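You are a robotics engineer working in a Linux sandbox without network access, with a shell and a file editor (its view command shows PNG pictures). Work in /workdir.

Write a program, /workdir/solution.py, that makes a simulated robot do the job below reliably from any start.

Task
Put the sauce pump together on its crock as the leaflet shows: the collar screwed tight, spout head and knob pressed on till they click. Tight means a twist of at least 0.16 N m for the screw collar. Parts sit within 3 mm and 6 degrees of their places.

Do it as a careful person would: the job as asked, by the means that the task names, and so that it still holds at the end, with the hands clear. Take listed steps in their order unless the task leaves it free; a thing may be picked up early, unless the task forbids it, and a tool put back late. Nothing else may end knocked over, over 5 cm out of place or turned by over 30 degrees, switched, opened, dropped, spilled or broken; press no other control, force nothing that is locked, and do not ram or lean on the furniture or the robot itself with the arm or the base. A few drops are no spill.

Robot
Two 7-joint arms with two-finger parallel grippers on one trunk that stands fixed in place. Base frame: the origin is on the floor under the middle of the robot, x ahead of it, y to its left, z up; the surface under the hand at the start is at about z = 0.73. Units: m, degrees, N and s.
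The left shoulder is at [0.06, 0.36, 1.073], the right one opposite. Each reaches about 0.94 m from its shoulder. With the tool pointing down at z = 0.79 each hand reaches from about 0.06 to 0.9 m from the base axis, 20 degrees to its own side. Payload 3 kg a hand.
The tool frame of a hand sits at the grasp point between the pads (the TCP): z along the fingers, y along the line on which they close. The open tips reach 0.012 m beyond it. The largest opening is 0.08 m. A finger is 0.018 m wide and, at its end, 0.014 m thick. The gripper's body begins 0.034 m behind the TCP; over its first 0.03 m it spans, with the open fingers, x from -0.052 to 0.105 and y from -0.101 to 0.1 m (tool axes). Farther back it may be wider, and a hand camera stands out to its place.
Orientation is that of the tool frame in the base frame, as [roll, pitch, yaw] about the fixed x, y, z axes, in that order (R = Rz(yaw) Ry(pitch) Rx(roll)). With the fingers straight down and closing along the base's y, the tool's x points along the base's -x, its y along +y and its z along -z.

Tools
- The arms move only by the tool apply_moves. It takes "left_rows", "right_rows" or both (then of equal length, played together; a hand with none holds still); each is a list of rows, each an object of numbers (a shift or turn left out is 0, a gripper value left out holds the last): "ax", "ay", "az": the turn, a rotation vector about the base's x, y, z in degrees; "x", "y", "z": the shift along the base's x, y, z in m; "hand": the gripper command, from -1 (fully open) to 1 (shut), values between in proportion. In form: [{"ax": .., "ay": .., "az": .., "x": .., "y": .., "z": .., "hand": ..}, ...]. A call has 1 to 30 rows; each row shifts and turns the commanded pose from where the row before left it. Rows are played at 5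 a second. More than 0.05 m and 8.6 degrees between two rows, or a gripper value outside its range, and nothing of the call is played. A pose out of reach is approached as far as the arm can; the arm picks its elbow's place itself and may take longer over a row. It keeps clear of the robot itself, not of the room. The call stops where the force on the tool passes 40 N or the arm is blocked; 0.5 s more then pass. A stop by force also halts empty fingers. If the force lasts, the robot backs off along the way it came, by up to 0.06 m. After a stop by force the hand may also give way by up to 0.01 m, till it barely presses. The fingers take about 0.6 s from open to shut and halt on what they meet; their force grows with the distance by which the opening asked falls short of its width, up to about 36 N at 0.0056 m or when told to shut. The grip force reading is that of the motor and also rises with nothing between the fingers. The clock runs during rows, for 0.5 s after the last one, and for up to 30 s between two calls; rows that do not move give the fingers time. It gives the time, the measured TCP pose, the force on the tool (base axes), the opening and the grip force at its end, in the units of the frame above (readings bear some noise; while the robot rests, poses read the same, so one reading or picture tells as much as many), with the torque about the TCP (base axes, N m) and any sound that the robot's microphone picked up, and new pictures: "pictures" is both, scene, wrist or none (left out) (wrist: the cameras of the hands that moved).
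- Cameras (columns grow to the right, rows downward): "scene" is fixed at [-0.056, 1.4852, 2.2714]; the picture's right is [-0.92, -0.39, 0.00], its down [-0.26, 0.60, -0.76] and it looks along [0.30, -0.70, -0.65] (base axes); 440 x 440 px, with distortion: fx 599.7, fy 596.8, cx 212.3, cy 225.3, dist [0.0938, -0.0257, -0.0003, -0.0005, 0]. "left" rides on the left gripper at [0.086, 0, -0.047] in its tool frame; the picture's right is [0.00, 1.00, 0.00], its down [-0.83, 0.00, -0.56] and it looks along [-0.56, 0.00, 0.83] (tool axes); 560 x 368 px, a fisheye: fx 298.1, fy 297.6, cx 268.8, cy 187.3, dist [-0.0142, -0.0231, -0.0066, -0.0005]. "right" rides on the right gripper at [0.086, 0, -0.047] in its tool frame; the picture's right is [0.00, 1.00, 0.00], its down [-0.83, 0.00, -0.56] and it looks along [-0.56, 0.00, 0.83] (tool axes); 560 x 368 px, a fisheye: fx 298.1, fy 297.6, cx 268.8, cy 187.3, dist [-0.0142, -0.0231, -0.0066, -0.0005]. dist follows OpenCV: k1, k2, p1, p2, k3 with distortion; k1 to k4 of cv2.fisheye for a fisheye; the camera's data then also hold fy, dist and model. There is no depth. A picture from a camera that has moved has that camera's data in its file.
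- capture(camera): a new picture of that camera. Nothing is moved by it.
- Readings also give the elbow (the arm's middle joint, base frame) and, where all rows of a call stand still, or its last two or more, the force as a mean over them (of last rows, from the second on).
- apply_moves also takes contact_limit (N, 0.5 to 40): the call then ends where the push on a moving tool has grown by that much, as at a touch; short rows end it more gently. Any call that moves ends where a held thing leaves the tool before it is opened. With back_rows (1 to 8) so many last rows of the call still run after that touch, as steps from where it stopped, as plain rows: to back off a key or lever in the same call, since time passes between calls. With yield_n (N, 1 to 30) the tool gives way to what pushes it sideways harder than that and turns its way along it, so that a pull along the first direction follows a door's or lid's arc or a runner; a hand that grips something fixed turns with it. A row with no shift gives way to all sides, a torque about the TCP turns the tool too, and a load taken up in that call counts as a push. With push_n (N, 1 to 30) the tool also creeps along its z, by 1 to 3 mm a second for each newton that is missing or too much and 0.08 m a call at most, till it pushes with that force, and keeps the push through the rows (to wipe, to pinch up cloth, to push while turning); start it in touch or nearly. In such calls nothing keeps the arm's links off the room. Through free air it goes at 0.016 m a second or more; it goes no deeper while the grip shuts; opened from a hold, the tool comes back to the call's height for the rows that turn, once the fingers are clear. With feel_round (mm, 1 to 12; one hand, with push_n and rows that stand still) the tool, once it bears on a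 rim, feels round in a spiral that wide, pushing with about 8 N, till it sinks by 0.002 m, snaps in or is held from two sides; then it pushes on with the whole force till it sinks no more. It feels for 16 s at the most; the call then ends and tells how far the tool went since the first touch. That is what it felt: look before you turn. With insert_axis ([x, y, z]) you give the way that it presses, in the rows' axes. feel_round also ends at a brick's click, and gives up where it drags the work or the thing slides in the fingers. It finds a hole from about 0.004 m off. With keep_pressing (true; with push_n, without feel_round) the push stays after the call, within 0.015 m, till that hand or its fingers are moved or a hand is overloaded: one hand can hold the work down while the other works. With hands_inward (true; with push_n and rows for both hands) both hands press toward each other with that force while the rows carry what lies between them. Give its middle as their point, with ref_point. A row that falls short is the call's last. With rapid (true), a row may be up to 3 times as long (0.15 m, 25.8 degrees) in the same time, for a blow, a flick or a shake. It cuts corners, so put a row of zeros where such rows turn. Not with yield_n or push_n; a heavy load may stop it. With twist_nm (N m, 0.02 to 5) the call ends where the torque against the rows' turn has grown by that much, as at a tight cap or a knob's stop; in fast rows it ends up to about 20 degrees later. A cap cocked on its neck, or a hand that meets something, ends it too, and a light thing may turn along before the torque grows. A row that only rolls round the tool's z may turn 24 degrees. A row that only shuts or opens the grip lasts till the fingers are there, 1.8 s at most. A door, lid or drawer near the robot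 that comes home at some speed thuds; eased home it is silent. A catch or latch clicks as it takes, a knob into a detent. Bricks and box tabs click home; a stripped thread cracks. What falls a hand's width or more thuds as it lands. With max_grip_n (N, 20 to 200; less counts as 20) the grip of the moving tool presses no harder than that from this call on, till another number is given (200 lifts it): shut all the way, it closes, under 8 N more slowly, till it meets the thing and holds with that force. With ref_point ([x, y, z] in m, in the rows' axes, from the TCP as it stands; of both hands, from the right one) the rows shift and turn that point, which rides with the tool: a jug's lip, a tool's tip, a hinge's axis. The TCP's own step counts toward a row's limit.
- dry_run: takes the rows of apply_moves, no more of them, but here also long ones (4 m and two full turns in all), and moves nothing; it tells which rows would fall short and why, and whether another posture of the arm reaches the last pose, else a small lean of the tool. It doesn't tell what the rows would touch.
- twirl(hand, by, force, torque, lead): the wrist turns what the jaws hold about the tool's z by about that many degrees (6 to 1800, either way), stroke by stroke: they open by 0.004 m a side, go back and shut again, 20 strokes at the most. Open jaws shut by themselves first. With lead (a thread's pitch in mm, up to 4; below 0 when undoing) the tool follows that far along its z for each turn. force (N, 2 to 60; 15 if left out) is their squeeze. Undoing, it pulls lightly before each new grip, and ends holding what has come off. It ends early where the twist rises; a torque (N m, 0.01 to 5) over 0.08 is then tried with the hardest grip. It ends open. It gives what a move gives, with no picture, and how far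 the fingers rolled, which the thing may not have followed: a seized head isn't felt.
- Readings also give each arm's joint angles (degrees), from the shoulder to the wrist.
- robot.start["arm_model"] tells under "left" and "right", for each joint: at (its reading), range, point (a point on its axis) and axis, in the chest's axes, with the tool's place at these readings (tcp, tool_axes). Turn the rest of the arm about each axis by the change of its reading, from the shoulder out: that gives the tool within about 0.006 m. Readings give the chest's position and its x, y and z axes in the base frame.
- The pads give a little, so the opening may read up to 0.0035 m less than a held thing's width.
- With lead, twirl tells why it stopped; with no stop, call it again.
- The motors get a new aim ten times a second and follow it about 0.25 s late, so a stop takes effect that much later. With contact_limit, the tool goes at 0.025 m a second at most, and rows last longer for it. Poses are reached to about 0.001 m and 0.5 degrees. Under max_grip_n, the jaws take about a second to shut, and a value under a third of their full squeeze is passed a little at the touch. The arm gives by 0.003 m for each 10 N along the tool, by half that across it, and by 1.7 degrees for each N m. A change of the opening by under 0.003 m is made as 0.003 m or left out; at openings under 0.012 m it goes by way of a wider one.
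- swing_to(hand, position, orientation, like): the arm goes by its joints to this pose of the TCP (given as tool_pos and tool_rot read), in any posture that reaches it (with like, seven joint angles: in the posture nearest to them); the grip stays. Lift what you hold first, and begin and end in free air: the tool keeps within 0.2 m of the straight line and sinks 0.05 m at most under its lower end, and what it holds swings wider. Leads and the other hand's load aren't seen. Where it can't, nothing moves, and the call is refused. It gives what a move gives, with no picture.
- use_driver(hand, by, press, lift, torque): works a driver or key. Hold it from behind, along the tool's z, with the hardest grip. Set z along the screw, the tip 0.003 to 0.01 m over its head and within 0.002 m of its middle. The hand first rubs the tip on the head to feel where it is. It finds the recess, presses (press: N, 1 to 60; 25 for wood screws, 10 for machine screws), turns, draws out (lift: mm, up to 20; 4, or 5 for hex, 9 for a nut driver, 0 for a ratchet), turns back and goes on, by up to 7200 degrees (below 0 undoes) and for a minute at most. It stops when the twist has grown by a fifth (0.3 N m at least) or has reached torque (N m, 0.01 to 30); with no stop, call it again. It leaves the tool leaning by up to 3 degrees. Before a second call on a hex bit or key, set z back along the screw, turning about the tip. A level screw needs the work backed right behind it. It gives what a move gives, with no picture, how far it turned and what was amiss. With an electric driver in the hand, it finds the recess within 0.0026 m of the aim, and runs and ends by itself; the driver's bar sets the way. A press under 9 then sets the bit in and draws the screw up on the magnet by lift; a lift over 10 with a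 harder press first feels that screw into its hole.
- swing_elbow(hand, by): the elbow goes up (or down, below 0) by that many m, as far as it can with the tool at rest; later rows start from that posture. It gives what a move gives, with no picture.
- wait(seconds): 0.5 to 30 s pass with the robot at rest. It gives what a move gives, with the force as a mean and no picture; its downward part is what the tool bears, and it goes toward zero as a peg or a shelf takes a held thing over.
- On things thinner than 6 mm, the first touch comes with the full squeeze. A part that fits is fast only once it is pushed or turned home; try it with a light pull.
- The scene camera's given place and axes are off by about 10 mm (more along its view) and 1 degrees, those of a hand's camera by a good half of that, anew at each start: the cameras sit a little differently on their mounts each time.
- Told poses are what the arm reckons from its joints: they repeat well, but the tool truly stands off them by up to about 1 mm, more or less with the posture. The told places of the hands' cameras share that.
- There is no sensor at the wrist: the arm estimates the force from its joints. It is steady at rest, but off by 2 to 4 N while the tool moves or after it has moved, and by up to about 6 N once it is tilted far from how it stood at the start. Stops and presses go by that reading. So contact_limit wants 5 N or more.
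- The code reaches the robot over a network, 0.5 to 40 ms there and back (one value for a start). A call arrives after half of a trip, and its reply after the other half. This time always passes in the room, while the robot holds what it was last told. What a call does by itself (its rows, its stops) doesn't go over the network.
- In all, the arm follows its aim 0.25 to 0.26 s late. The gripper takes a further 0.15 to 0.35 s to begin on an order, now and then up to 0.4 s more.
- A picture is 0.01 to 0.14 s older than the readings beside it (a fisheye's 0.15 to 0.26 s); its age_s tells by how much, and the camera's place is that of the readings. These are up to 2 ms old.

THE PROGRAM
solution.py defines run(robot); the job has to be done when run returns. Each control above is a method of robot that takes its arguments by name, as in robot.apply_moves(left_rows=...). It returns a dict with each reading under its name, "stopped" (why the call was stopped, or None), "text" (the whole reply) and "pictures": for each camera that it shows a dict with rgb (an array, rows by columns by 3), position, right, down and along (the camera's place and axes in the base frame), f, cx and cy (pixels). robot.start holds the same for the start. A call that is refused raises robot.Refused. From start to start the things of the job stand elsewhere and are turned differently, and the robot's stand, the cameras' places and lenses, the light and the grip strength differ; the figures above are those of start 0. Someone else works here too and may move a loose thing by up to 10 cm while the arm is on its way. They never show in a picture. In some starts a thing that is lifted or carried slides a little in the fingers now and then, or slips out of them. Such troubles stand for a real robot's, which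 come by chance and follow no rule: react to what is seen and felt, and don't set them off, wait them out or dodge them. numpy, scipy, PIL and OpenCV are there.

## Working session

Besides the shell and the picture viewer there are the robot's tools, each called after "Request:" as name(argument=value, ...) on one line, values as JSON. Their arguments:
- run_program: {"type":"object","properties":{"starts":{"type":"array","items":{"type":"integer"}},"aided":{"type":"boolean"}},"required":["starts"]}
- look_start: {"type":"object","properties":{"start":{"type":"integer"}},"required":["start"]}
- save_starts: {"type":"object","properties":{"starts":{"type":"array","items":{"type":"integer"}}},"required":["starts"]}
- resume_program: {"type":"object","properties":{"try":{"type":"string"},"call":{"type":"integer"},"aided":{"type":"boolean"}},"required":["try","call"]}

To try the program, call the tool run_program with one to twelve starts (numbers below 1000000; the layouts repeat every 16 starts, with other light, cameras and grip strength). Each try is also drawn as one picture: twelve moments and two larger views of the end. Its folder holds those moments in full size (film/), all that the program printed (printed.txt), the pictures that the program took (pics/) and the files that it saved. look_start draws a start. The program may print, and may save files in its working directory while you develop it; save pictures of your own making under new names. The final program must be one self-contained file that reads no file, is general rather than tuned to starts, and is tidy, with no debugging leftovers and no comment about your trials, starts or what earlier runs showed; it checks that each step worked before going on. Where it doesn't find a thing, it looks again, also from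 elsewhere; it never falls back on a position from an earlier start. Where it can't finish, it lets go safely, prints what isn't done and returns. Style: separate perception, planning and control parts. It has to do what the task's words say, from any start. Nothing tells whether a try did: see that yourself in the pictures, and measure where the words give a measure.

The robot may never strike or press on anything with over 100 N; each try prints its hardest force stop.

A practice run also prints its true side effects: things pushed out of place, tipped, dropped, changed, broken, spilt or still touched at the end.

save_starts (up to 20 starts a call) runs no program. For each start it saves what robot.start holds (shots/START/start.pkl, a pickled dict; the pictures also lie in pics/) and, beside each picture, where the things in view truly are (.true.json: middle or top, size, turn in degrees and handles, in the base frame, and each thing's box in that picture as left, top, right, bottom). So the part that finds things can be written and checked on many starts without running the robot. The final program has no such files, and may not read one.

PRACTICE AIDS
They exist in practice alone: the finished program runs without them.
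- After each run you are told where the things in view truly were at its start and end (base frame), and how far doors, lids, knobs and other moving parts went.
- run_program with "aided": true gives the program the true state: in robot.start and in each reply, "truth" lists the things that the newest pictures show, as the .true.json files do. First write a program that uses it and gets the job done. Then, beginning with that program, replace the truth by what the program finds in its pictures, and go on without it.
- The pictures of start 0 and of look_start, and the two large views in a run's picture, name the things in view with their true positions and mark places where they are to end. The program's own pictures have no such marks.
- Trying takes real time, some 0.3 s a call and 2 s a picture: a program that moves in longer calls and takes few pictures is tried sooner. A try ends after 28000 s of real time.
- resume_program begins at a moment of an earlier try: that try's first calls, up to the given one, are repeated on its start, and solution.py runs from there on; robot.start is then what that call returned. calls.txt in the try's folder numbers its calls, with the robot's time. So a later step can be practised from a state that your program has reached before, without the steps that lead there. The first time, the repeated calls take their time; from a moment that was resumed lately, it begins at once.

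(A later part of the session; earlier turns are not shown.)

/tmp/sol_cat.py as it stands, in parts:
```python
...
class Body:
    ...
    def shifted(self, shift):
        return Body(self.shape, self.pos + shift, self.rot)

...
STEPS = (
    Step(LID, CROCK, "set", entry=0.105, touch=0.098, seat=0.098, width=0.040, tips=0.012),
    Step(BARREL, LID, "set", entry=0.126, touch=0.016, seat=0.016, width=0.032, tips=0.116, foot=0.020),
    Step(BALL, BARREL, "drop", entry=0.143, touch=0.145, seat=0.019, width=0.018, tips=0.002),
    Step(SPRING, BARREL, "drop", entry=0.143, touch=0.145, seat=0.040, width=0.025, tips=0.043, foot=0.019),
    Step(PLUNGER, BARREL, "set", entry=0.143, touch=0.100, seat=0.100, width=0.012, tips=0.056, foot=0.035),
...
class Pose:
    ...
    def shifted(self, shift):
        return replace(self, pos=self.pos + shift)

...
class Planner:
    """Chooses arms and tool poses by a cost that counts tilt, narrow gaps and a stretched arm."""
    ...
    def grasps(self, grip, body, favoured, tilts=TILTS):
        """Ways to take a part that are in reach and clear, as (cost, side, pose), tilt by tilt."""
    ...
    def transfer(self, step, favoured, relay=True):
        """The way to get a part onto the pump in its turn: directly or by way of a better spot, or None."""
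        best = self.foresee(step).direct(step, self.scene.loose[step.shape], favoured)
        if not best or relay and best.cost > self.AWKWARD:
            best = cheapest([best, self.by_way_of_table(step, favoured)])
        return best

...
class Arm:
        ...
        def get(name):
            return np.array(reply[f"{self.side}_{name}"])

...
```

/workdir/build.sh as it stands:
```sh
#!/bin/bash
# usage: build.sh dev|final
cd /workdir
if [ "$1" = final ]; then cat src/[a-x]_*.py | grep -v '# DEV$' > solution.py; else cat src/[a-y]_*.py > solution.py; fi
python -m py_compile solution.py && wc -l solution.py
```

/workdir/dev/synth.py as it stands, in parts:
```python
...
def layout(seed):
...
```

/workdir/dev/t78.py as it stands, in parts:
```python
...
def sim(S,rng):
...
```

View /workdir/runs/049_start3012/film.png

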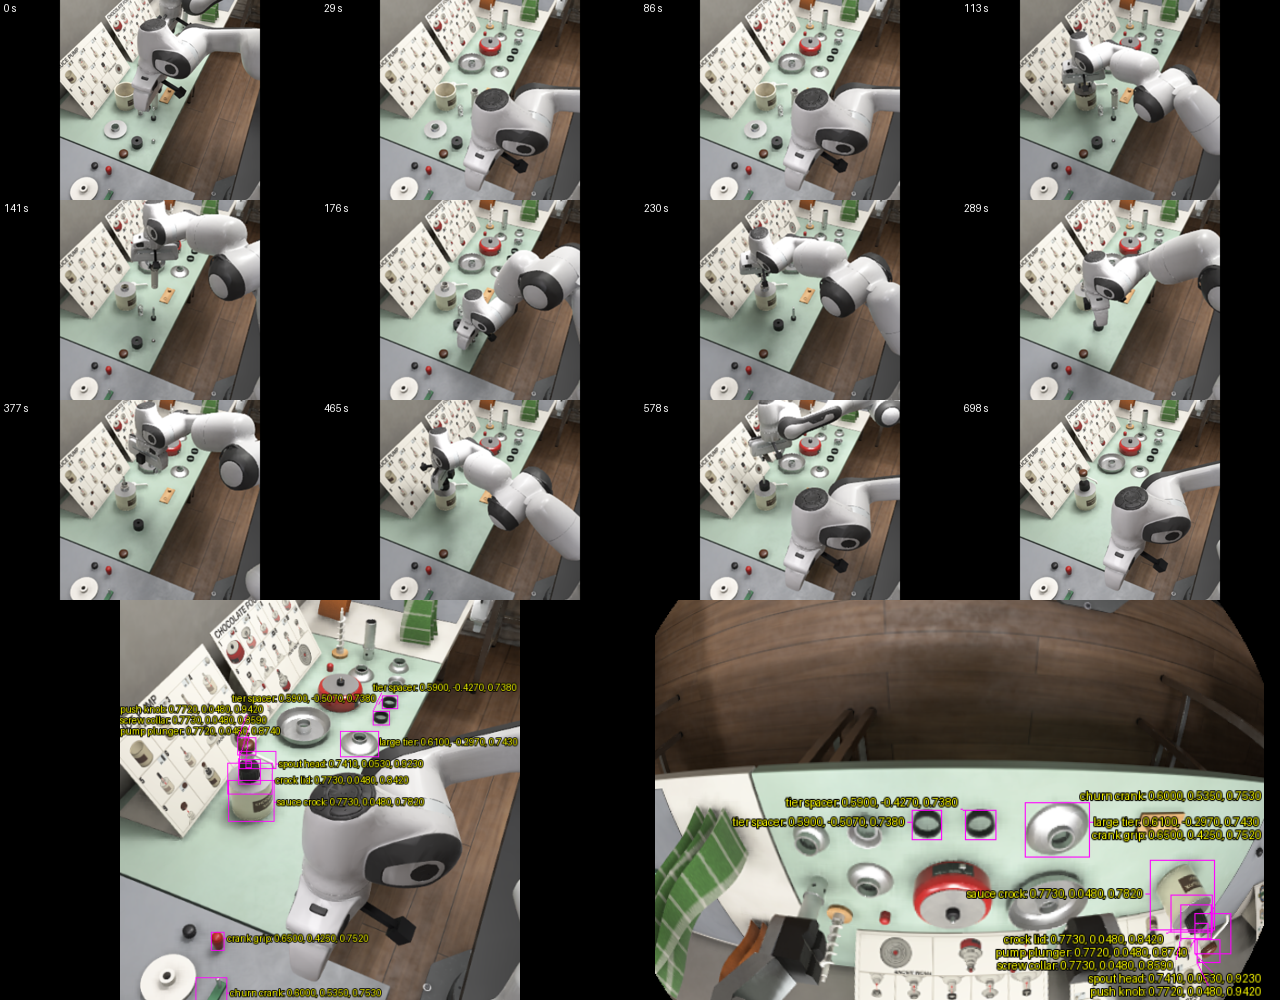

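```bash
cd /workdir/dev; export OMP_NUM_THREADS=1; nohup python t78.py synth 0 60 1 > /tmp/syn_new.txt 2>&1 &
cd /workdir; cat > solution.py <<'EOF'
def run(robot):
    print(robot.start.get("stopped"), robot.start["left_force"], robot.start["left_tool_pos"])
EOF
```

```text
(no output)
```

Request:
resume_program(try="049_start3012", call=226)

```text
start 3012: the program ran to its end; ended at 419 s after 0 calls; force stops 0; side effects: none; picture: runs/051_start3012/film.png
truly, at the start (base frame, m): sauce crock middle [0.771, 0.05, 0.782], turned -94.0 degrees; crock lid middle [0.738, 0.22, 0.744], turned 179.0 degrees; pump barrel middle [0.627, 0.016, 0.794], turned -49.0 degrees; valve ball middle [0.547, 0.209, 0.739], turned 166.0 degrees; pump spring middle [0.673, 0.085, 0.76], turned -51.0 degrees; pump plunger middle [0.601, 0.087, 0.774], turned 45.0 degrees; screw collar middle [0.607, 0.254, 0.747], turned 103.0 degrees; spout head middle [0.766, -0.087, 0.747], turned -59.0 degrees; push knob middle [0.639, 0.324, 0.74], turned 13.0 degrees; small parts board middle [0.6, -0.087, 0.742], turned -90.0 degrees; large tier middle [0.61, -0.297, 0.743], turned -90.0 degrees; crank grip middle [0.65, 0.425, 0.752], turned -90.0 degrees; fountain basin middle [0.78, -0.282, 0.745], turned -90.0 degrees; crank nut middle [0.72, 0.425, 0.741], turned -90.0 degrees
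truly, at the end (base frame, m): sauce crock middle [0.771, 0.049, 0.782], turned -93.0 degrees; crock lid middle [0.772, 0.049, 0.842], turned 169.0 degrees; pump plunger middle [0.772, 0.048, 0.874], turned 48.0 degrees; screw collar middle [0.772, 0.049, 0.868], turned 90.0 degrees; spout head middle [0.766, -0.087, 0.747], turned -59.0 degrees; push knob middle [0.639, 0.324, 0.74], turned 13.0 degrees; leaflet middle [0.976, 0.004, 0.863], turned -89.0 degrees; small parts board middle [0.6, -0.087, 0.742], turned -90.0 degrees; fountain basin middle [0.78, -0.282, 0.745], turned -90.0 degrees; tier spacer middle [0.59, -0.507, 0.738], turned -90.0 degrees; tier spacer middle [0.59, -0.427, 0.738], turned -90.0 degrees; crank nut middle [0.72, 0.425, 0.741], turned -90.0 degrees; large tier middle [0.61, -0.297, 0.743], turned -90.0 degrees; crank grip middle [0.65, 0.425, 0.752], turned -90.0 degrees
None [-0.2, -0.9, 0.6] [0.7727, 0.0505, 0.9549]
```

Request:
resume_program(try="049_start3012", call=310)

```text
start 3012: the program ran to its end; ended at 561 s after 0 calls; force stops 1, the hardest at 40 N; side effects: none; picture: runs/052_start3012/film.png
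truly, at the start (base frame, m): sauce crock middle [0.771, 0.05, 0.782], turned -94.0 degrees; crock lid middle [0.738, 0.22, 0.744], turned 179.0 degrees; pump barrel middle [0.627, 0.016, 0.794], turned -49.0 degrees; valve ball middle [0.547, 0.209, 0.739], turned 166.0 degrees; pump spring middle [0.673, 0.085, 0.76], turned -51.0 degrees; pump plunger middle [0.601, 0.087, 0.774], turned 45.0 degrees; screw collar middle [0.607, 0.254, 0.747], turned 103.0 degrees; spout head middle [0.766, -0.087, 0.747], turned -59.0 degrees; push knob middle [0.639, 0.324, 0.74], turned 13.0 degrees; small parts board middle [0.6, -0.087, 0.742], turned -90.0 degrees; large tier middle [0.61, -0.297, 0.743], turned -90.0 degrees; crank grip middle [0.65, 0.425, 0.752], turned -90.0 degrees; fountain basin middle [0.78, -0.282, 0.745], turned -90.0 degrees; crank nut middle [0.72, 0.425, 0.741], turned -90.0 degrees
truly, at the end (base frame, m): sauce crock middle [0.773, 0.048, 0.782], turned -99.0 degrees; crock lid middle [0.773, 0.048, 0.842], turned 160.0 degrees; pump plunger middle [0.772, 0.048, 0.874], turned 6.0 degrees; screw collar middle [0.773, 0.048, 0.859], turned 80.0 degrees; spout head middle [0.766, -0.087, 0.747], turned -59.0 degrees; push knob middle [0.639, 0.324, 0.74], turned 13.0 degrees; small parts board middle [0.6, -0.087, 0.742], turned -90.0 degrees; leaflet middle [0.976, 0.004, 0.863], turned -89.0 degrees; fountain basin middle [0.78, -0.282, 0.745], turned -90.0 degrees; large tier middle [0.61, -0.297, 0.743], turned -90.0 degrees; tier spacer middle [0.59, -0.507, 0.738], turned -90.0 degrees; tier spacer middle [0.59, -0.427, 0.738], turned -90.0 degrees
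None [-0.1, 0.1, -0.7] [0.6926, 0.0014, 0.956]
```

```bash
cd /workdir; ./build.sh dev; wc -l /tmp/syn_new.txt; grep -c ROOM /tmp/syn_new.txt; grep FAIL /tmp/syn_new.txt; cd dev; export OMP_NUM_THREADS=1; timeout 560 python t78.py real 13 200 15 | cut -c1-120
```

```text
2151 solution.py
46 /tmp/syn_new.txt
3
0 start0 FAIL  0 0 NONE ball [ 0.85 -0.05] crock [ 0.72 -0.01] 0 4 3 NONE spout head [ 0.78 -0.13] crock [ 0.72 -0.01] 1 300s
45 start0 FAIL  0 4 NONE ball [0.84 0.  ] crock [0.71 0.04] 42 [spou 50] 4 0 6 0 50s
13 start14 ok  ROOM 0 0 0 12 [spou 44] 4 7 2 1 197s
28 start14 ok  ROOM 0 0 0 13 [spou 57] 4 9 15 1 193s
```

```bash
cd /workdir/dev; export OMP_NUM_THREADS=1; cat > t80.py <<'EOF'
from t78 import *
mod.trace=lambda *a: print('  ',*a) if a[0] in('hardship','room') else None
for seed in map(int,sys.argv[1].split(',')):
    print(seed,sim(layout(seed),np.random.default_rng(seed)),flush=True)
EOF
timeout 280 python t80.py 45 old; timeout 280 python t80.py 45;  wc -l /tmp/syn_new.txt; grep -E "FAIL|ROOM" /tmp/syn_new.txt
```

```text
   hardship [4, 4, inf, 44, 4, 4, 55, 4]
   room None inf
45 (False, ' 0 4 NONE ball [0.84 0.  ] crock [0.71 0.04] 42 [spou 50] 4 0 6 0')
   hardship [4, 4, inf, 44, 4, 4, 55, 4]
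   room None inf
45 (False, ' 0 4 NONE ball [0.84 0.  ] crock [0.71 0.04] 42 [spou 50] 4 0 6 0')
60 /tmp/syn_new.txt
0 start0 FAIL  0 0 NONE ball [ 0.85 -0.05] crock [ 0.72 -0.01] 0 4 3 NONE spout head [ 0.78 -0.13] crock [ 0.72 -0.01] 1 300s
23 start8 ok  ROOM 0 4 1 11 0 0 25 31 34s
31 start1 ok  ROOM 9 6 56 1 10 2 28 22 162s
37 start7 ok  ROOM 0 0 27 0 0 2 6 1 22s
45 start0 FAIL  0 4 NONE ball [0.84 0.  ] crock [0.71 0.04] 42 [spou 50] 4 0 6 0 50s
46 start1 ok  ROOM 1 9 10 10 [spou 61] 6 32 9 7 67s
```

```bash
cd /workdir/dev; export OMP_NUM_THREADS=1; cat > t81.py <<'EOF'
from t78 import *
for seed in map(int,sys.argv[1].split(',')):
    S=layout(seed); P=Planner(S)
    for st in (STEPS[2],STEPS[6]):
        for sh in (0,-.036):
            S2=copy.copy(S); S2.pump=[S.pump[0].shifted(np.array([sh,0,0]))]; P=Planner(S2)
            n=sum(len(g) for g in P.grasps(st,S.loose[st.shape],None)); t=P.transfer(st,None)
            print(seed,st.shape.name,sh,n,t and (round(t.cost),t.grasp.tilt,t.spot is not None),flush=True)
EOF
timeout 500 python t81.py 0 & timeout 500 python t81.py 45; wait
```

```text
0 ball 0 0 None
45 ball 0 0 None
45 ball -0.036 0 None
0 ball -0.036 8 (106, 25, True)
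45 spout head 0 0 (70, -5, True)
0 spout head 0 34 (61, 0, True)
45 spout head -0.036 16 (56, 10, True)
0 spout head -0.036 103 (86, -5, True)
```

Request:
run_program(starts=[3022,3038,3054,3070,3024,3040,3056,3072], aided=true)

```text
start 3022: the program ran to its end; ended at 810 s after 458 calls; force stops 0; side effects: none; picture: runs/053_start3022/film.png
truly, at the start (base frame, m): sauce crock middle [0.702, 0.1, 0.782], turned -93.0 degrees; crock lid middle [0.785, 0.265, 0.744], turned -49.0 degrees; pump barrel middle [0.537, -0.107, 0.794], turned -67.0 degrees; valve ball middle [0.553, 0.267, 0.739], turned 91.0 degrees; pump spring middle [0.763, -0.002, 0.76], turned -119.0 degrees; pump plunger middle [0.727, -0.087, 0.774], turned -138.0 degrees; screw collar middle [0.635, 0.211, 0.747], turned -22.0 degrees; spout head middle [0.809, 0.118, 0.747], turned -171.0 degrees; push knob middle [0.61, 0.292, 0.74], turned -21.0 degrees; large tier middle [0.61, -0.247, 0.743], turned -90.0 degrees; fountain basin middle [0.78, -0.233, 0.745], turned -90.0 degrees; crank grip middle [0.65, 0.475, 0.752], turned -90.0 degrees; tier spacer middle [0.59, -0.378, 0.738], turned -90.0 degrees; fountain base middle [0.74, -0.417, 0.772], turned -90.0 degrees; small parts board middle [0.6, -0.038, 0.742], turned -90.0 degrees; crank nut middle [0.72, 0.475, 0.741], turned -90.0 degrees
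truly, at the end (base frame, m): sauce crock middle [0.623, 0.125, 0.782], turned -98.0 degrees; crock lid middle [0.622, 0.126, 0.842], turned -73.0 degrees; pump plunger middle [0.622, 0.125, 0.874], turned -156.0 degrees; screw collar middle [0.622, 0.126, 0.86], turned -180.0 degrees; spout head middle [0.59, 0.13, 0.924], turned -98.0 degrees; push knob middle [0.622, 0.125, 0.942], turned -109.0 degrees; tier spacer middle [0.59, -0.458, 0.738], turned -90.0 degrees; tier spacer middle [0.59, -0.378, 0.738], turned -90.0 degrees; churn crank middle [0.6, 0.585, 0.753], turned -90.0 degrees; crank grip middle [0.65, 0.475, 0.752], turned -90.0 degrees
Setback: the crock isn't where it was
The pump is put together.

start 3038: the program ran to its end; ended at 698 s after 420 calls; force stops 0; side effects: none; picture: runs/053_start3038/film.png
truly, at the start (base frame, m): sauce crock middle [0.702, 0.1, 0.782], turned -93.0 degrees; crock lid middle [0.785, 0.265, 0.744], turned -49.0 degrees; pump barrel middle [0.537, -0.107, 0.794], turned -67.0 degrees; valve ball middle [0.553, 0.267, 0.739], turned 91.0 degrees; pump spring middle [0.763, -0.002, 0.76], turned -119.0 degrees; pump plunger middle [0.727, -0.087, 0.774], turned -138.0 degrees; screw collar middle [0.635, 0.211, 0.747], turned -22.0 degrees; spout head middle [0.809, 0.118, 0.747], turned -171.0 degrees; push knob middle [0.61, 0.292, 0.74], turned -21.0 degrees; crank grip middle [0.65, 0.475, 0.752], turned -90.0 degrees; small parts board middle [0.6, -0.038, 0.742], turned -90.0 degrees; crank nut middle [0.72, 0.475, 0.741], turned -90.0 degrees; large tier middle [0.61, -0.247, 0.743], turned -90.0 degrees; churn crank middle [0.6, 0.585, 0.753], turned -90.0 degrees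; can lid middle [0.7, 0.58, 0.743], turned -90.0 degrees; fountain basin middle [0.78, -0.233, 0.745], turned -90.0 degrees
truly, at the end (base frame, m): sauce crock middle [0.67, 0.105, 0.782], turned -101.0 degrees; crock lid middle [0.672, 0.104, 0.842], turned -77.0 degrees; pump plunger middle [0.671, 0.105, 0.874], turned -164.0 degrees; screw collar middle [0.672, 0.104, 0.86], turned -48.0 degrees; spout head middle [0.64, 0.111, 0.923], turned -102.0 degrees; push knob middle [0.671, 0.105, 0.942], turned -23.0 degrees; tier spacer middle [0.59, -0.458, 0.738], turned -90.0 degrees; tier spacer middle [0.59, -0.378, 0.738], turned -90.0 degrees; churn crank middle [0.6, 0.585, 0.753], turned -90.0 degrees; crank grip middle [0.65, 0.475, 0.752], turned -90.0 degrees
The pump is put together.

start 3054: the program ran to its end; ended at 700 s after 411 calls; force stops 0; side effects: none; picture: runs/053_start3054/film.png
truly, at the start (base frame, m): sauce crock middle [0.702, 0.101, 0.782], turned -93.0 degrees; crock lid middle [0.784, 0.265, 0.744], turned -49.0 degrees; pump barrel middle [0.537, -0.106, 0.794], turned -67.0 degrees; valve ball middle [0.553, 0.267, 0.739], turned 91.0 degrees; pump spring middle [0.763, -0.002, 0.76], turned -119.0 degrees; pump plunger middle [0.727, -0.087, 0.774], turned -138.0 degrees; screw collar middle [0.634, 0.211, 0.747], turned -22.0 degrees; spout head middle [0.809, 0.119, 0.747], turned -171.0 degrees; push knob middle [0.61, 0.292, 0.74], turned -21.0 degrees; crank grip middle [0.65, 0.475, 0.752], turned -90.0 degrees; small parts board middle [0.6, -0.037, 0.742], turned -90.0 degrees; large tier middle [0.61, -0.247, 0.743], turned -90.0 degrees; crank nut middle [0.72, 0.475, 0.741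], turned -90.0 degrees; fountain basin middle [0.78, -0.232, 0.745], turned -90.0 degrees; churn crank middle [0.6, 0.585, 0.753], turned -90.0 degrees; can lid middle [0.7, 0.58, 0.743], turned -90.0 degrees
truly, at the end (base frame, m): sauce crock middle [0.667, 0.099, 0.782], turned -95.0 degrees; crock lid middle [0.667, 0.098, 0.842], turned -70.0 degrees; pump plunger middle [0.667, 0.098, 0.874], turned -156.0 degrees; screw collar middle [0.667, 0.098, 0.86], turned -33.0 degrees; spout head middle [0.635, 0.101, 0.924], turned -95.0 degrees; push knob middle [0.667, 0.098, 0.942], turned -9.0 degrees; tier spacer middle [0.59, -0.457, 0.738], turned -90.0 degrees; tier spacer middle [0.59, -0.377, 0.738], turned -90.0 degrees; churn crank middle [0.6, 0.585, 0.753], turned -90.0 degrees; crank grip middle [0.65, 0.475, 0.752], turned -90.0 degrees
The pump is put together.

start 3070: the program ran to its end; ended at 753 s after 428 calls; force stops 0; side effects: none; picture: runs/053_start3070/film.png
truly, at the start (base frame, m): sauce crock middle [0.702, 0.1, 0.782], turned -93.0 degrees; crock lid middle [0.785, 0.265, 0.744], turned -49.0 degrees; pump barrel middle [0.537, -0.107, 0.794], turned -67.0 degrees; valve ball middle [0.553, 0.267, 0.739], turned 91.0 degrees; pump spring middle [0.763, -0.002, 0.76], turned -119.0 degrees; pump plunger middle [0.727, -0.087, 0.774], turned -138.0 degrees; screw collar middle [0.635, 0.211, 0.747], turned -22.0 degrees; spout head middle [0.809, 0.118, 0.747], turned -171.0 degrees; push knob middle [0.61, 0.292, 0.74], turned -21.0 degrees; crank grip middle [0.65, 0.475, 0.752], turned -90.0 degrees; large tier middle [0.61, -0.247, 0.743], turned -90.0 degrees; crank nut middle [0.72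, 0.475, 0.741], turned -90.0 degrees; small parts board middle [0.6, -0.038, 0.742], turned -90.0 degrees; fountain basin middle [0.78, -0.233, 0.745], turned -90.0 degrees; churn crank middle [0.6, 0.585, 0.753], turned -90.0 degrees; can lid middle [0.7, 0.58, 0.743], turned -90.0 degrees
truly, at the end (base frame, m): sauce crock middle [0.673, 0.082, 0.782], turned -96.0 degrees; crock lid middle [0.673, 0.083, 0.842], turned -78.0 degrees; pump plunger middle [0.673, 0.083, 0.874], turned 169.0 degrees; screw collar middle [0.673, 0.083, 0.859], turned -43.0 degrees; spout head middle [0.641, 0.086, 0.924], turned -96.0 degrees; push knob middle [0.673, 0.083, 0.942], turned -10.0 degrees; tier spacer middle [0.59, -0.458, 0.738], turned -90.0 degrees; tier spacer middle [0.59, -0.378, 0.738], turned -90.0 degrees; churn crank middle [0.6, 0.585, 0.753], turned -90.0 degrees; crank grip middle [0.65, 0.475, 0.752], turned -90.0 degrees
The pump is put together.

start 3024: the program ran to its end; ended at 622 s after 381 calls; force stops 0; side effects: none; picture: runs/053_start3024/film.png
truly, at the start (base frame, m): sauce crock middle [0.723, -0.07, 0.782], turned -4.0 degrees; crock lid middle [0.763, 0.221, 0.744], turned 38.0 degrees; pump barrel middle [0.66, 0.057, 0.794], turned -87.0 degrees; valve ball middle [0.863, -0.16, 0.739], turned 121.0 degrees; pump spring middle [0.53, -0.123, 0.76], turned 54.0 degrees; pump plunger middle [0.582, -0.048, 0.774], turned 165.0 degrees; screw collar middle [0.625, 0.194, 0.747], turned -126.0 degrees; spout head middle [0.555, 0.079, 0.747], turned -118.0 degrees; push knob middle [0.764, 0.104, 0.74], turned -103.0 degrees; crank grip middle [0.65, 0.375, 0.752], turned -90.0 degrees; small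 parts board middle [0.6, -0.138, 0.742], turned -90.0 degrees; crank nut middle [0.72, 0.375, 0.741], turned -90.0 degrees; churn crank middle [0.6, 0.485, 0.753], turned -90.0 degrees; can lid middle [0.7, 0.48, 0.743], turned -90.0 degrees; large tier middle [0.61, -0.347, 0.743], turned -90.0 degrees; churn bridge middle [0.7, 0.59, 0.737], turned 0.0 degrees
truly, at the end (base frame, m): sauce crock middle [0.724, -0.07, 0.782], turned -5.0 degrees; crock lid middle [0.724, -0.069, 0.842], turned -57.0 degrees; pump plunger middle [0.724, -0.069, 0.874], turned 171.0 degrees; screw collar middle [0.724, -0.069, 0.859], turned -125.0 degrees; spout head middle [0.722, -0.101, 0.923], turned -5.0 degrees; push knob middle [0.724, -0.069, 0.942], turned -120.0 degrees; tier spacer middle [0.59, -0.478, 0.738], turned -90.0 degrees; churn crank middle [0.6, 0.485, 0.753], turned -90.0 degrees; tier spacer middle [0.59, -0.558, 0.738], turned -90.0 degrees; large tier middle [0.61, -0.347, 0.743], turned -90.0 degrees; crank grip middle [0.65, 0.375, 0.752], turned -90.0 degrees
The pump is put together.

start 3040: the program ran to its end; ended at 638 s after 396 calls; force stops 0; side effects: none; picture: runs/053_start3040/film.png
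truly, at the start (base frame, m): sauce crock middle [0.723, -0.07, 0.782], turned -4.0 degrees; crock lid middle [0.763, 0.222, 0.744], turned 38.0 degrees; pump barrel middle [0.66, 0.057, 0.794], turned -87.0 degrees; valve ball middle [0.863, -0.159, 0.739], turned 121.0 degrees; pump spring middle [0.53, -0.123, 0.76], turned 54.0 degrees; pump plunger middle [0.582, -0.047, 0.774], turned 165.0 degrees; screw collar middle [0.624, 0.195, 0.747], turned -126.0 degrees; spout head middle [0.555, 0.079, 0.747], turned -118.0 degrees; push knob middle [0.764, 0.104, 0.74], turned -103.0 degrees; small parts board middle [0.6, -0.137, 0.742], turned -90.0 degrees; large tier middle [0.61, -0.347, 0.743], turned -90.0 degrees; crank grip middle [0.65, 0.375, 0.752], turned -90.0 degrees; crank nut middle [0.72, 0.375, 0.741], turned -90.0 degrees; fountain basin middle [0.78, -0.332, 0.745], turned -90.0 degrees; tier spacer middle [0.59, -0.477, 0.738], turned -90.0 degrees; churn crank middle [0.6, 0.485, 0.753], turned -90.0 degrees
truly, at the end (base frame, m): sauce crock middle [0.689, -0.07, 0.782], turned -4.0 degrees; crock lid middle [0.688, -0.07, 0.842], turned -2.0 degrees; pump plunger middle [0.688, -0.07, 0.874], turned 129.0 degrees; screw collar middle [0.688, -0.07, 0.859], turned -158.0 degrees; spout head middle [0.686, -0.102, 0.923], turned -5.0 degrees; push knob middle [0.688, -0.07, 0.942], turned -121.0 degrees; tier spacer middle [0.59, -0.477, 0.738], turned -90.0 degrees; churn crank middle [0.6, 0.485, 0.753], turned -90.0 degrees; tier spacer middle [0.59, -0.557, 0.738], turned -90.0 degrees; large tier middle [0.61, -0.347, 0.743], turned -90.0 degrees; crank grip middle [0.65, 0.375, 0.752], turned -90.0 degrees
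The pump is put together.

start 3056: the program ran to its end; ended at 746 s after 439 calls; force stops 0; side effects: none; picture: runs/053_start3056/film.png
truly, at the start (base frame, m): sauce crock middle [0.723, -0.07, 0.782], turned -4.0 degrees; crock lid middle [0.763, 0.222, 0.744], turned 38.0 degrees; pump barrel middle [0.66, 0.057, 0.794], turned -87.0 degrees; valve ball middle [0.863, -0.159, 0.739], turned 121.0 degrees; pump spring middle [0.53, -0.123, 0.76], turned 54.0 degrees; pump plunger middle [0.582, -0.047, 0.774], turned 165.0 degrees; screw collar middle [0.624, 0.195, 0.747], turned -126.0 degrees; spout head middle [0.555, 0.079, 0.747], turned -118.0 degrees; push knob middle [0.764, 0.104, 0.74], turned -103.0 degrees; crank grip middle [0.65, 0.375, 0.752], turned -90.0 degrees; small parts board middle [0.6, -0.137, 0.742], turned -90.0 degrees; large tier middle [0.61, -0.347, 0.743], turned -90.0 degrees; crank nut middle [0.72, 0.375, 0.741], turned -90.0 degrees; churn crank middle [0.6, 0.485, 0.753], turned -90.0 degrees; can lid middle [0.7, 0.48, 0.743], turned -90.0 degrees; fountain basin middle [0.78, -0.332, 0.745], turned -90.0 degrees
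truly, at the end (base frame, m): sauce crock middle [0.691, -0.069, 0.782], turned -7.0 degrees; crock lid middle [0.69, -0.069, 0.842], turned 8.0 degrees; pump plunger middle [0.691, -0.069, 0.874], turned 152.0 degrees; screw collar middle [0.69, -0.069, 0.86], turned -140.0 degrees; spout head middle [0.687, -0.102, 0.923], turned -7.0 degrees; push knob middle [0.691, -0.07, 0.942], turned -121.0 degrees; tier spacer middle [0.59, -0.477, 0.738], turned -90.0 degrees; churn crank middle [0.6, 0.485, 0.753], turned -90.0 degrees; tier spacer middle [0.59, -0.557, 0.738], turned -90.0 degrees; large tier middle [0.61, -0.347, 0.743], turned -90.0 degrees; crank grip middle [0.65, 0.375, 0.752], turned -90.0 degrees
Setback: the spring slipped out of the fingers
The pump is put together.

start 3072: the program ran to its end; ended at 644 s after 396 calls; force stops 0; side effects: none; picture: runs/053_start3072/film.png
truly, at the start (base frame, m): sauce crock middle [0.723, -0.07, 0.782], turned -4.0 degrees; crock lid middle [0.763, 0.222, 0.744], turned 38.0 degrees; pump barrel middle [0.66, 0.057, 0.794], turned -87.0 degrees; valve ball middle [0.863, -0.159, 0.739], turned 121.0 degrees; pump spring middle [0.53, -0.123, 0.76], turned 54.0 degrees; pump plunger middle [0.582, -0.047, 0.774], turned 165.0 degrees; screw collar middle [0.624, 0.195, 0.747], turned -126.0 degrees; spout head middle [0.555, 0.079, 0.747], turned -118.0 degrees; push knob middle [0.764, 0.104, 0.74], turned -103.0 degrees; crank grip middle [0.65, 0.375, 0.752], turned -90.0 degrees; small parts board middle [0.6, -0.137, 0.742], turned -90.0 degrees; crank nut middle [0.72, 0.375, 0.741], turned -90.0 degrees; churn crank middle [0.6, 0.485, 0.753], turned -90.0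 degrees; large tier middle [0.61, -0.347, 0.743], turned -90.0 degrees; can lid middle [0.7, 0.48, 0.743], turned -90.0 degrees; tier spacer middle [0.59, -0.477, 0.738], turned -90.0 degrees
truly, at the end (base frame, m): sauce crock middle [0.689, -0.07, 0.782], turned -10.0 degrees; crock lid middle [0.689, -0.069, 0.842], turned -3.0 degrees; pump plunger middle [0.689, -0.07, 0.874], turned 123.0 degrees; screw collar middle [0.689, -0.069, 0.859], turned -161.0 degrees; spout head middle [0.684, -0.101, 0.923], turned -9.0 degrees; push knob middle [0.689, -0.07, 0.942], turned -122.0 degrees; tier spacer middle [0.59, -0.477, 0.738], turned -90.0 degrees; churn crank middle [0.6, 0.485, 0.753], turned -90.0 degrees; tier spacer middle [0.59, -0.557, 0.738], turned -90.0 degrees; large tier middle [0.61, -0.347, 0.743], turned -90.0 degrees; crank grip middle [0.65, 0.375, 0.752], turned -90.0 degrees
The pump is put together.
```

```bash
cd /workdir; grep -E "MOVED|hardship|^room|SETBACK|TAKE" runs/053_start3022/trace.txt | cut -c1-220; for s in 3038 3054 3070 3024 3040 3056 3072; do echo $s $(grep -E "hardship|TAKE ball|TAKE spout" runs/053_start$s/trace.txt | cut -c1-60 | tr '\n' '|'); done; python dev/judge.py runs/053_* | cut -c1-200; python dev/margins.py runs/053_* | cut -c1-220
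```

```text
hardship [4, 4, 4, 16, 11, 4, 239, 5]
room ('left', Pose(pos=array([0.73925957, 0.13517311, 0.82864497]), yaw=np.float64(-46.94521813128726), tilt=0), array([-0.03117691, -0.018     ,  0.        ])) 54.748758523146066
   MOVED sauce crock [0.702, 0.1, 0.782] -> [0.621, 0.125, 0.782] yaw -93.0 -96.0 call 29 tcps [0.7395, 0.1373, 0.8941] [0.381, -0.4794, 1.0796]
SETBACK the crock isn't where it was 
hardship [4, 4, 4, 10, 4, 67, 60, 16]
TAKE lid left -38 0 0 None
TAKE barrel left -75 0 0 None
TAKE ball left -21 0 0 None
TAKE spring left -172 5 10 None
TAKE collar left 81 40 99 [0.72 0.04 0.73]
TAKE spout head left -24 -10 52 [0.74 0.24 0.73]
TAKE plunger right 53 0 4 None
TAKE collar left -84 5 10 None
TAKE spout head left 16 5 9 None
TAKE knob left 46 10 12 None
3038 hardship [4, 4, 4, 16, 10, 4, 233, 5]|TAKE ball left -21 0 0 None|TAKE spout head left -42 -10 61 [0.74 0.22 0.73]|TAKE spout head left -163 -13 21 None|
3054 hardship [4, 4, 4, 16, 11, 4, 241, 5]|TAKE ball left -21 0 0 None|TAKE spout head left -42 -10 57 [0.74 0.24 0.73]|TAKE spout head left 19 10 17 None|
3070 hardship [4, 4, 4, 16, 11, 4, 230, 5]|TAKE ball left -21 0 0 None|TAKE spout head left -36 -10 53 [0.74 0.24 0.73]|TAKE spout head left 22 5 9 None|
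3024 hardship [11, 4, 77, 4, 4, 11, 7, 12]|TAKE ball right 15 -13 74 None|TAKE spout head right -50 0 3 None|
3040 hardship [9, 4, 191, 4, 4, 11, 7, 13]|TAKE ball right 15 -13 57 None|TAKE spout head right -50 0 3 None|
3056 hardship [9, 4, 187, 4, 4, 11, 7, 12]|TAKE ball right 0 -13 57 None|TAKE spout head right -47 0 3 None|
3072 hardship [9, 4, 188, 4, 4, 11, 7, 12]|TAKE ball right 12 -13 55 None|TAKE spout head right -5 0 2 None|
053_start3022 ok worst 2.0 valve ball spout 0.0 crock moved 83 turned -5 Fmax 25
053_start3024 ok worst 1.7 spout head spout 0.0 crock moved 1 turned -1 Fmax 24
053_start3038 ok worst 2.3 screw collar spout -1.0 crock moved 32 turned -8 Fmax 25
053_start3040 ok worst 1.4 pump spring spout -1.0 crock moved 34 turned 0 Fmax 25
053_start3054 ok worst 1.1 screw collar spout 0.0 crock moved 35 turned -2 Fmax 24
053_start3056 ok worst 1.1 screw collar spout 0.0 crock moved 32 turned -3 Fmax 25
053_start3070 ok worst 1.4 valve ball spout 0.0 crock moved 34 turned -3 Fmax 25
053_start3072 ok worst 2.2 pump spring spout 1.0 crock moved 34 turned -6 Fmax 24
3022 cand 0.56sprin gap 0.37sprin pump 0.09crock rest 0.64sprin 0.64sprin seat 0.62plung held 0.52colla bore [0.48, 0.19] err (81.7, 'pump') lab 1.0 short 8 glare 1
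3024 cand 0.59sprin gap 0.37sprin pump 0.69barre rest 0.59sprin 0.66barre seat 0.49lid held 0.45ball bore [0.21, 0.37] err (1.4, 'at') lab 0.5 short 8 glare 4
3038 cand 0.59sprin gap 0.40sprin pump 0.68spout rest 0.57sprin 0.64ball seat 0.56plung held 0.56spout bore [0.48, 0.38] err (1.3, 'pump') lab 1.5 short 8 glare 0
3040 cand 0.55ball gap 0.34sprin pump 0.68spout rest 0.65sprin 0.66barre seat 0.58plung held 0.41ball bore [0.28, 0.42] err (1.5, 'pump') lab 0.5 short 8 glare 0
3054 cand 0.58sprin gap 0.45spout pump 0.66spout rest 0.57sprin 0.66barre seat 0.64plung held 0.56spout bore [0.38, 0.41] err (2.3, 'pump') lab 1.5 short 8 glare 1
3056 cand 0.56ball gap 0.40sprin pump 0.66barre rest 0.56sprin 0.58sprin seat 0.55plung held 0.54ball bore [0.2, 0.41] err (1.8, 'pump') lab 0.0 short 8 glare 0
3070 cand 0.53sprin gap 0.38sprin pump 0.66barre rest 0.43sprin 0.53ball seat 0.56plung held 0.58spout bore [0.61, 0.24] err (1.7, 'pump') lab 0.5 short 8 glare 0
3072 cand 0.59ball gap 0.42sprin pump 0.70barre rest 0.62sprin 0.70plung seat 0.55plung held 0.47ball bore [0.23, 0.48] err (1.7, 'pump') lab 0.5 short 8 glare 0
```

```bash
cd /workdir; ./build.sh final && python dev/unused.py; cp solution.py dev/final_v3.py; diff dev/final_v2.py solution.py; grep -n -i -E "trace\(|compare\(|truth|DEV|pickle" solution.py | head
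```

```text
2049 solution.py
once: []
attr never read set()
long []
dev []
1152c1152
<     AWKWARD, ASKEW = 60, 15
---
>     RISKY, AWKWARD, ASKEW = 120, 60, 15
1156a1157
>         self.drift = 0.0    # in looking ahead, how far the pump may shift meanwhile; poses need so much more leeway
1184c1185,1186
<         return 25000 * max(0.035 - spare, 0.0) ** 2 + 0.02 * abs(roll + 30) + shun
---
>         stretched = 25000 * max(0.035 - spare, 0.0) ** 2 + self.RISKY * (spare < 0.005 + self.drift)
>         return stretched + 0.02 * abs(roll + 30) + shun
1202c1204,1205
<         return 2e5 * max(0.016 - room, 0.0) ** 2 + min(2e5 * max(0.012 - edge, 0.0) ** 2, 100) + 1000 * depth
---
>         narrow = 2e5 * max(0.016 - room, 0.0) ** 2 + self.RISKY * (room < 0.003 + self.drift)
>         return narrow + min(2e5 * max(0.012 - edge, 0.0) ** 2, 100) + 1000 * depth
1296a1300
>                 later.drift = max(later.drift, 0.006 if earlier.way == "screw" else 0.0025)
```

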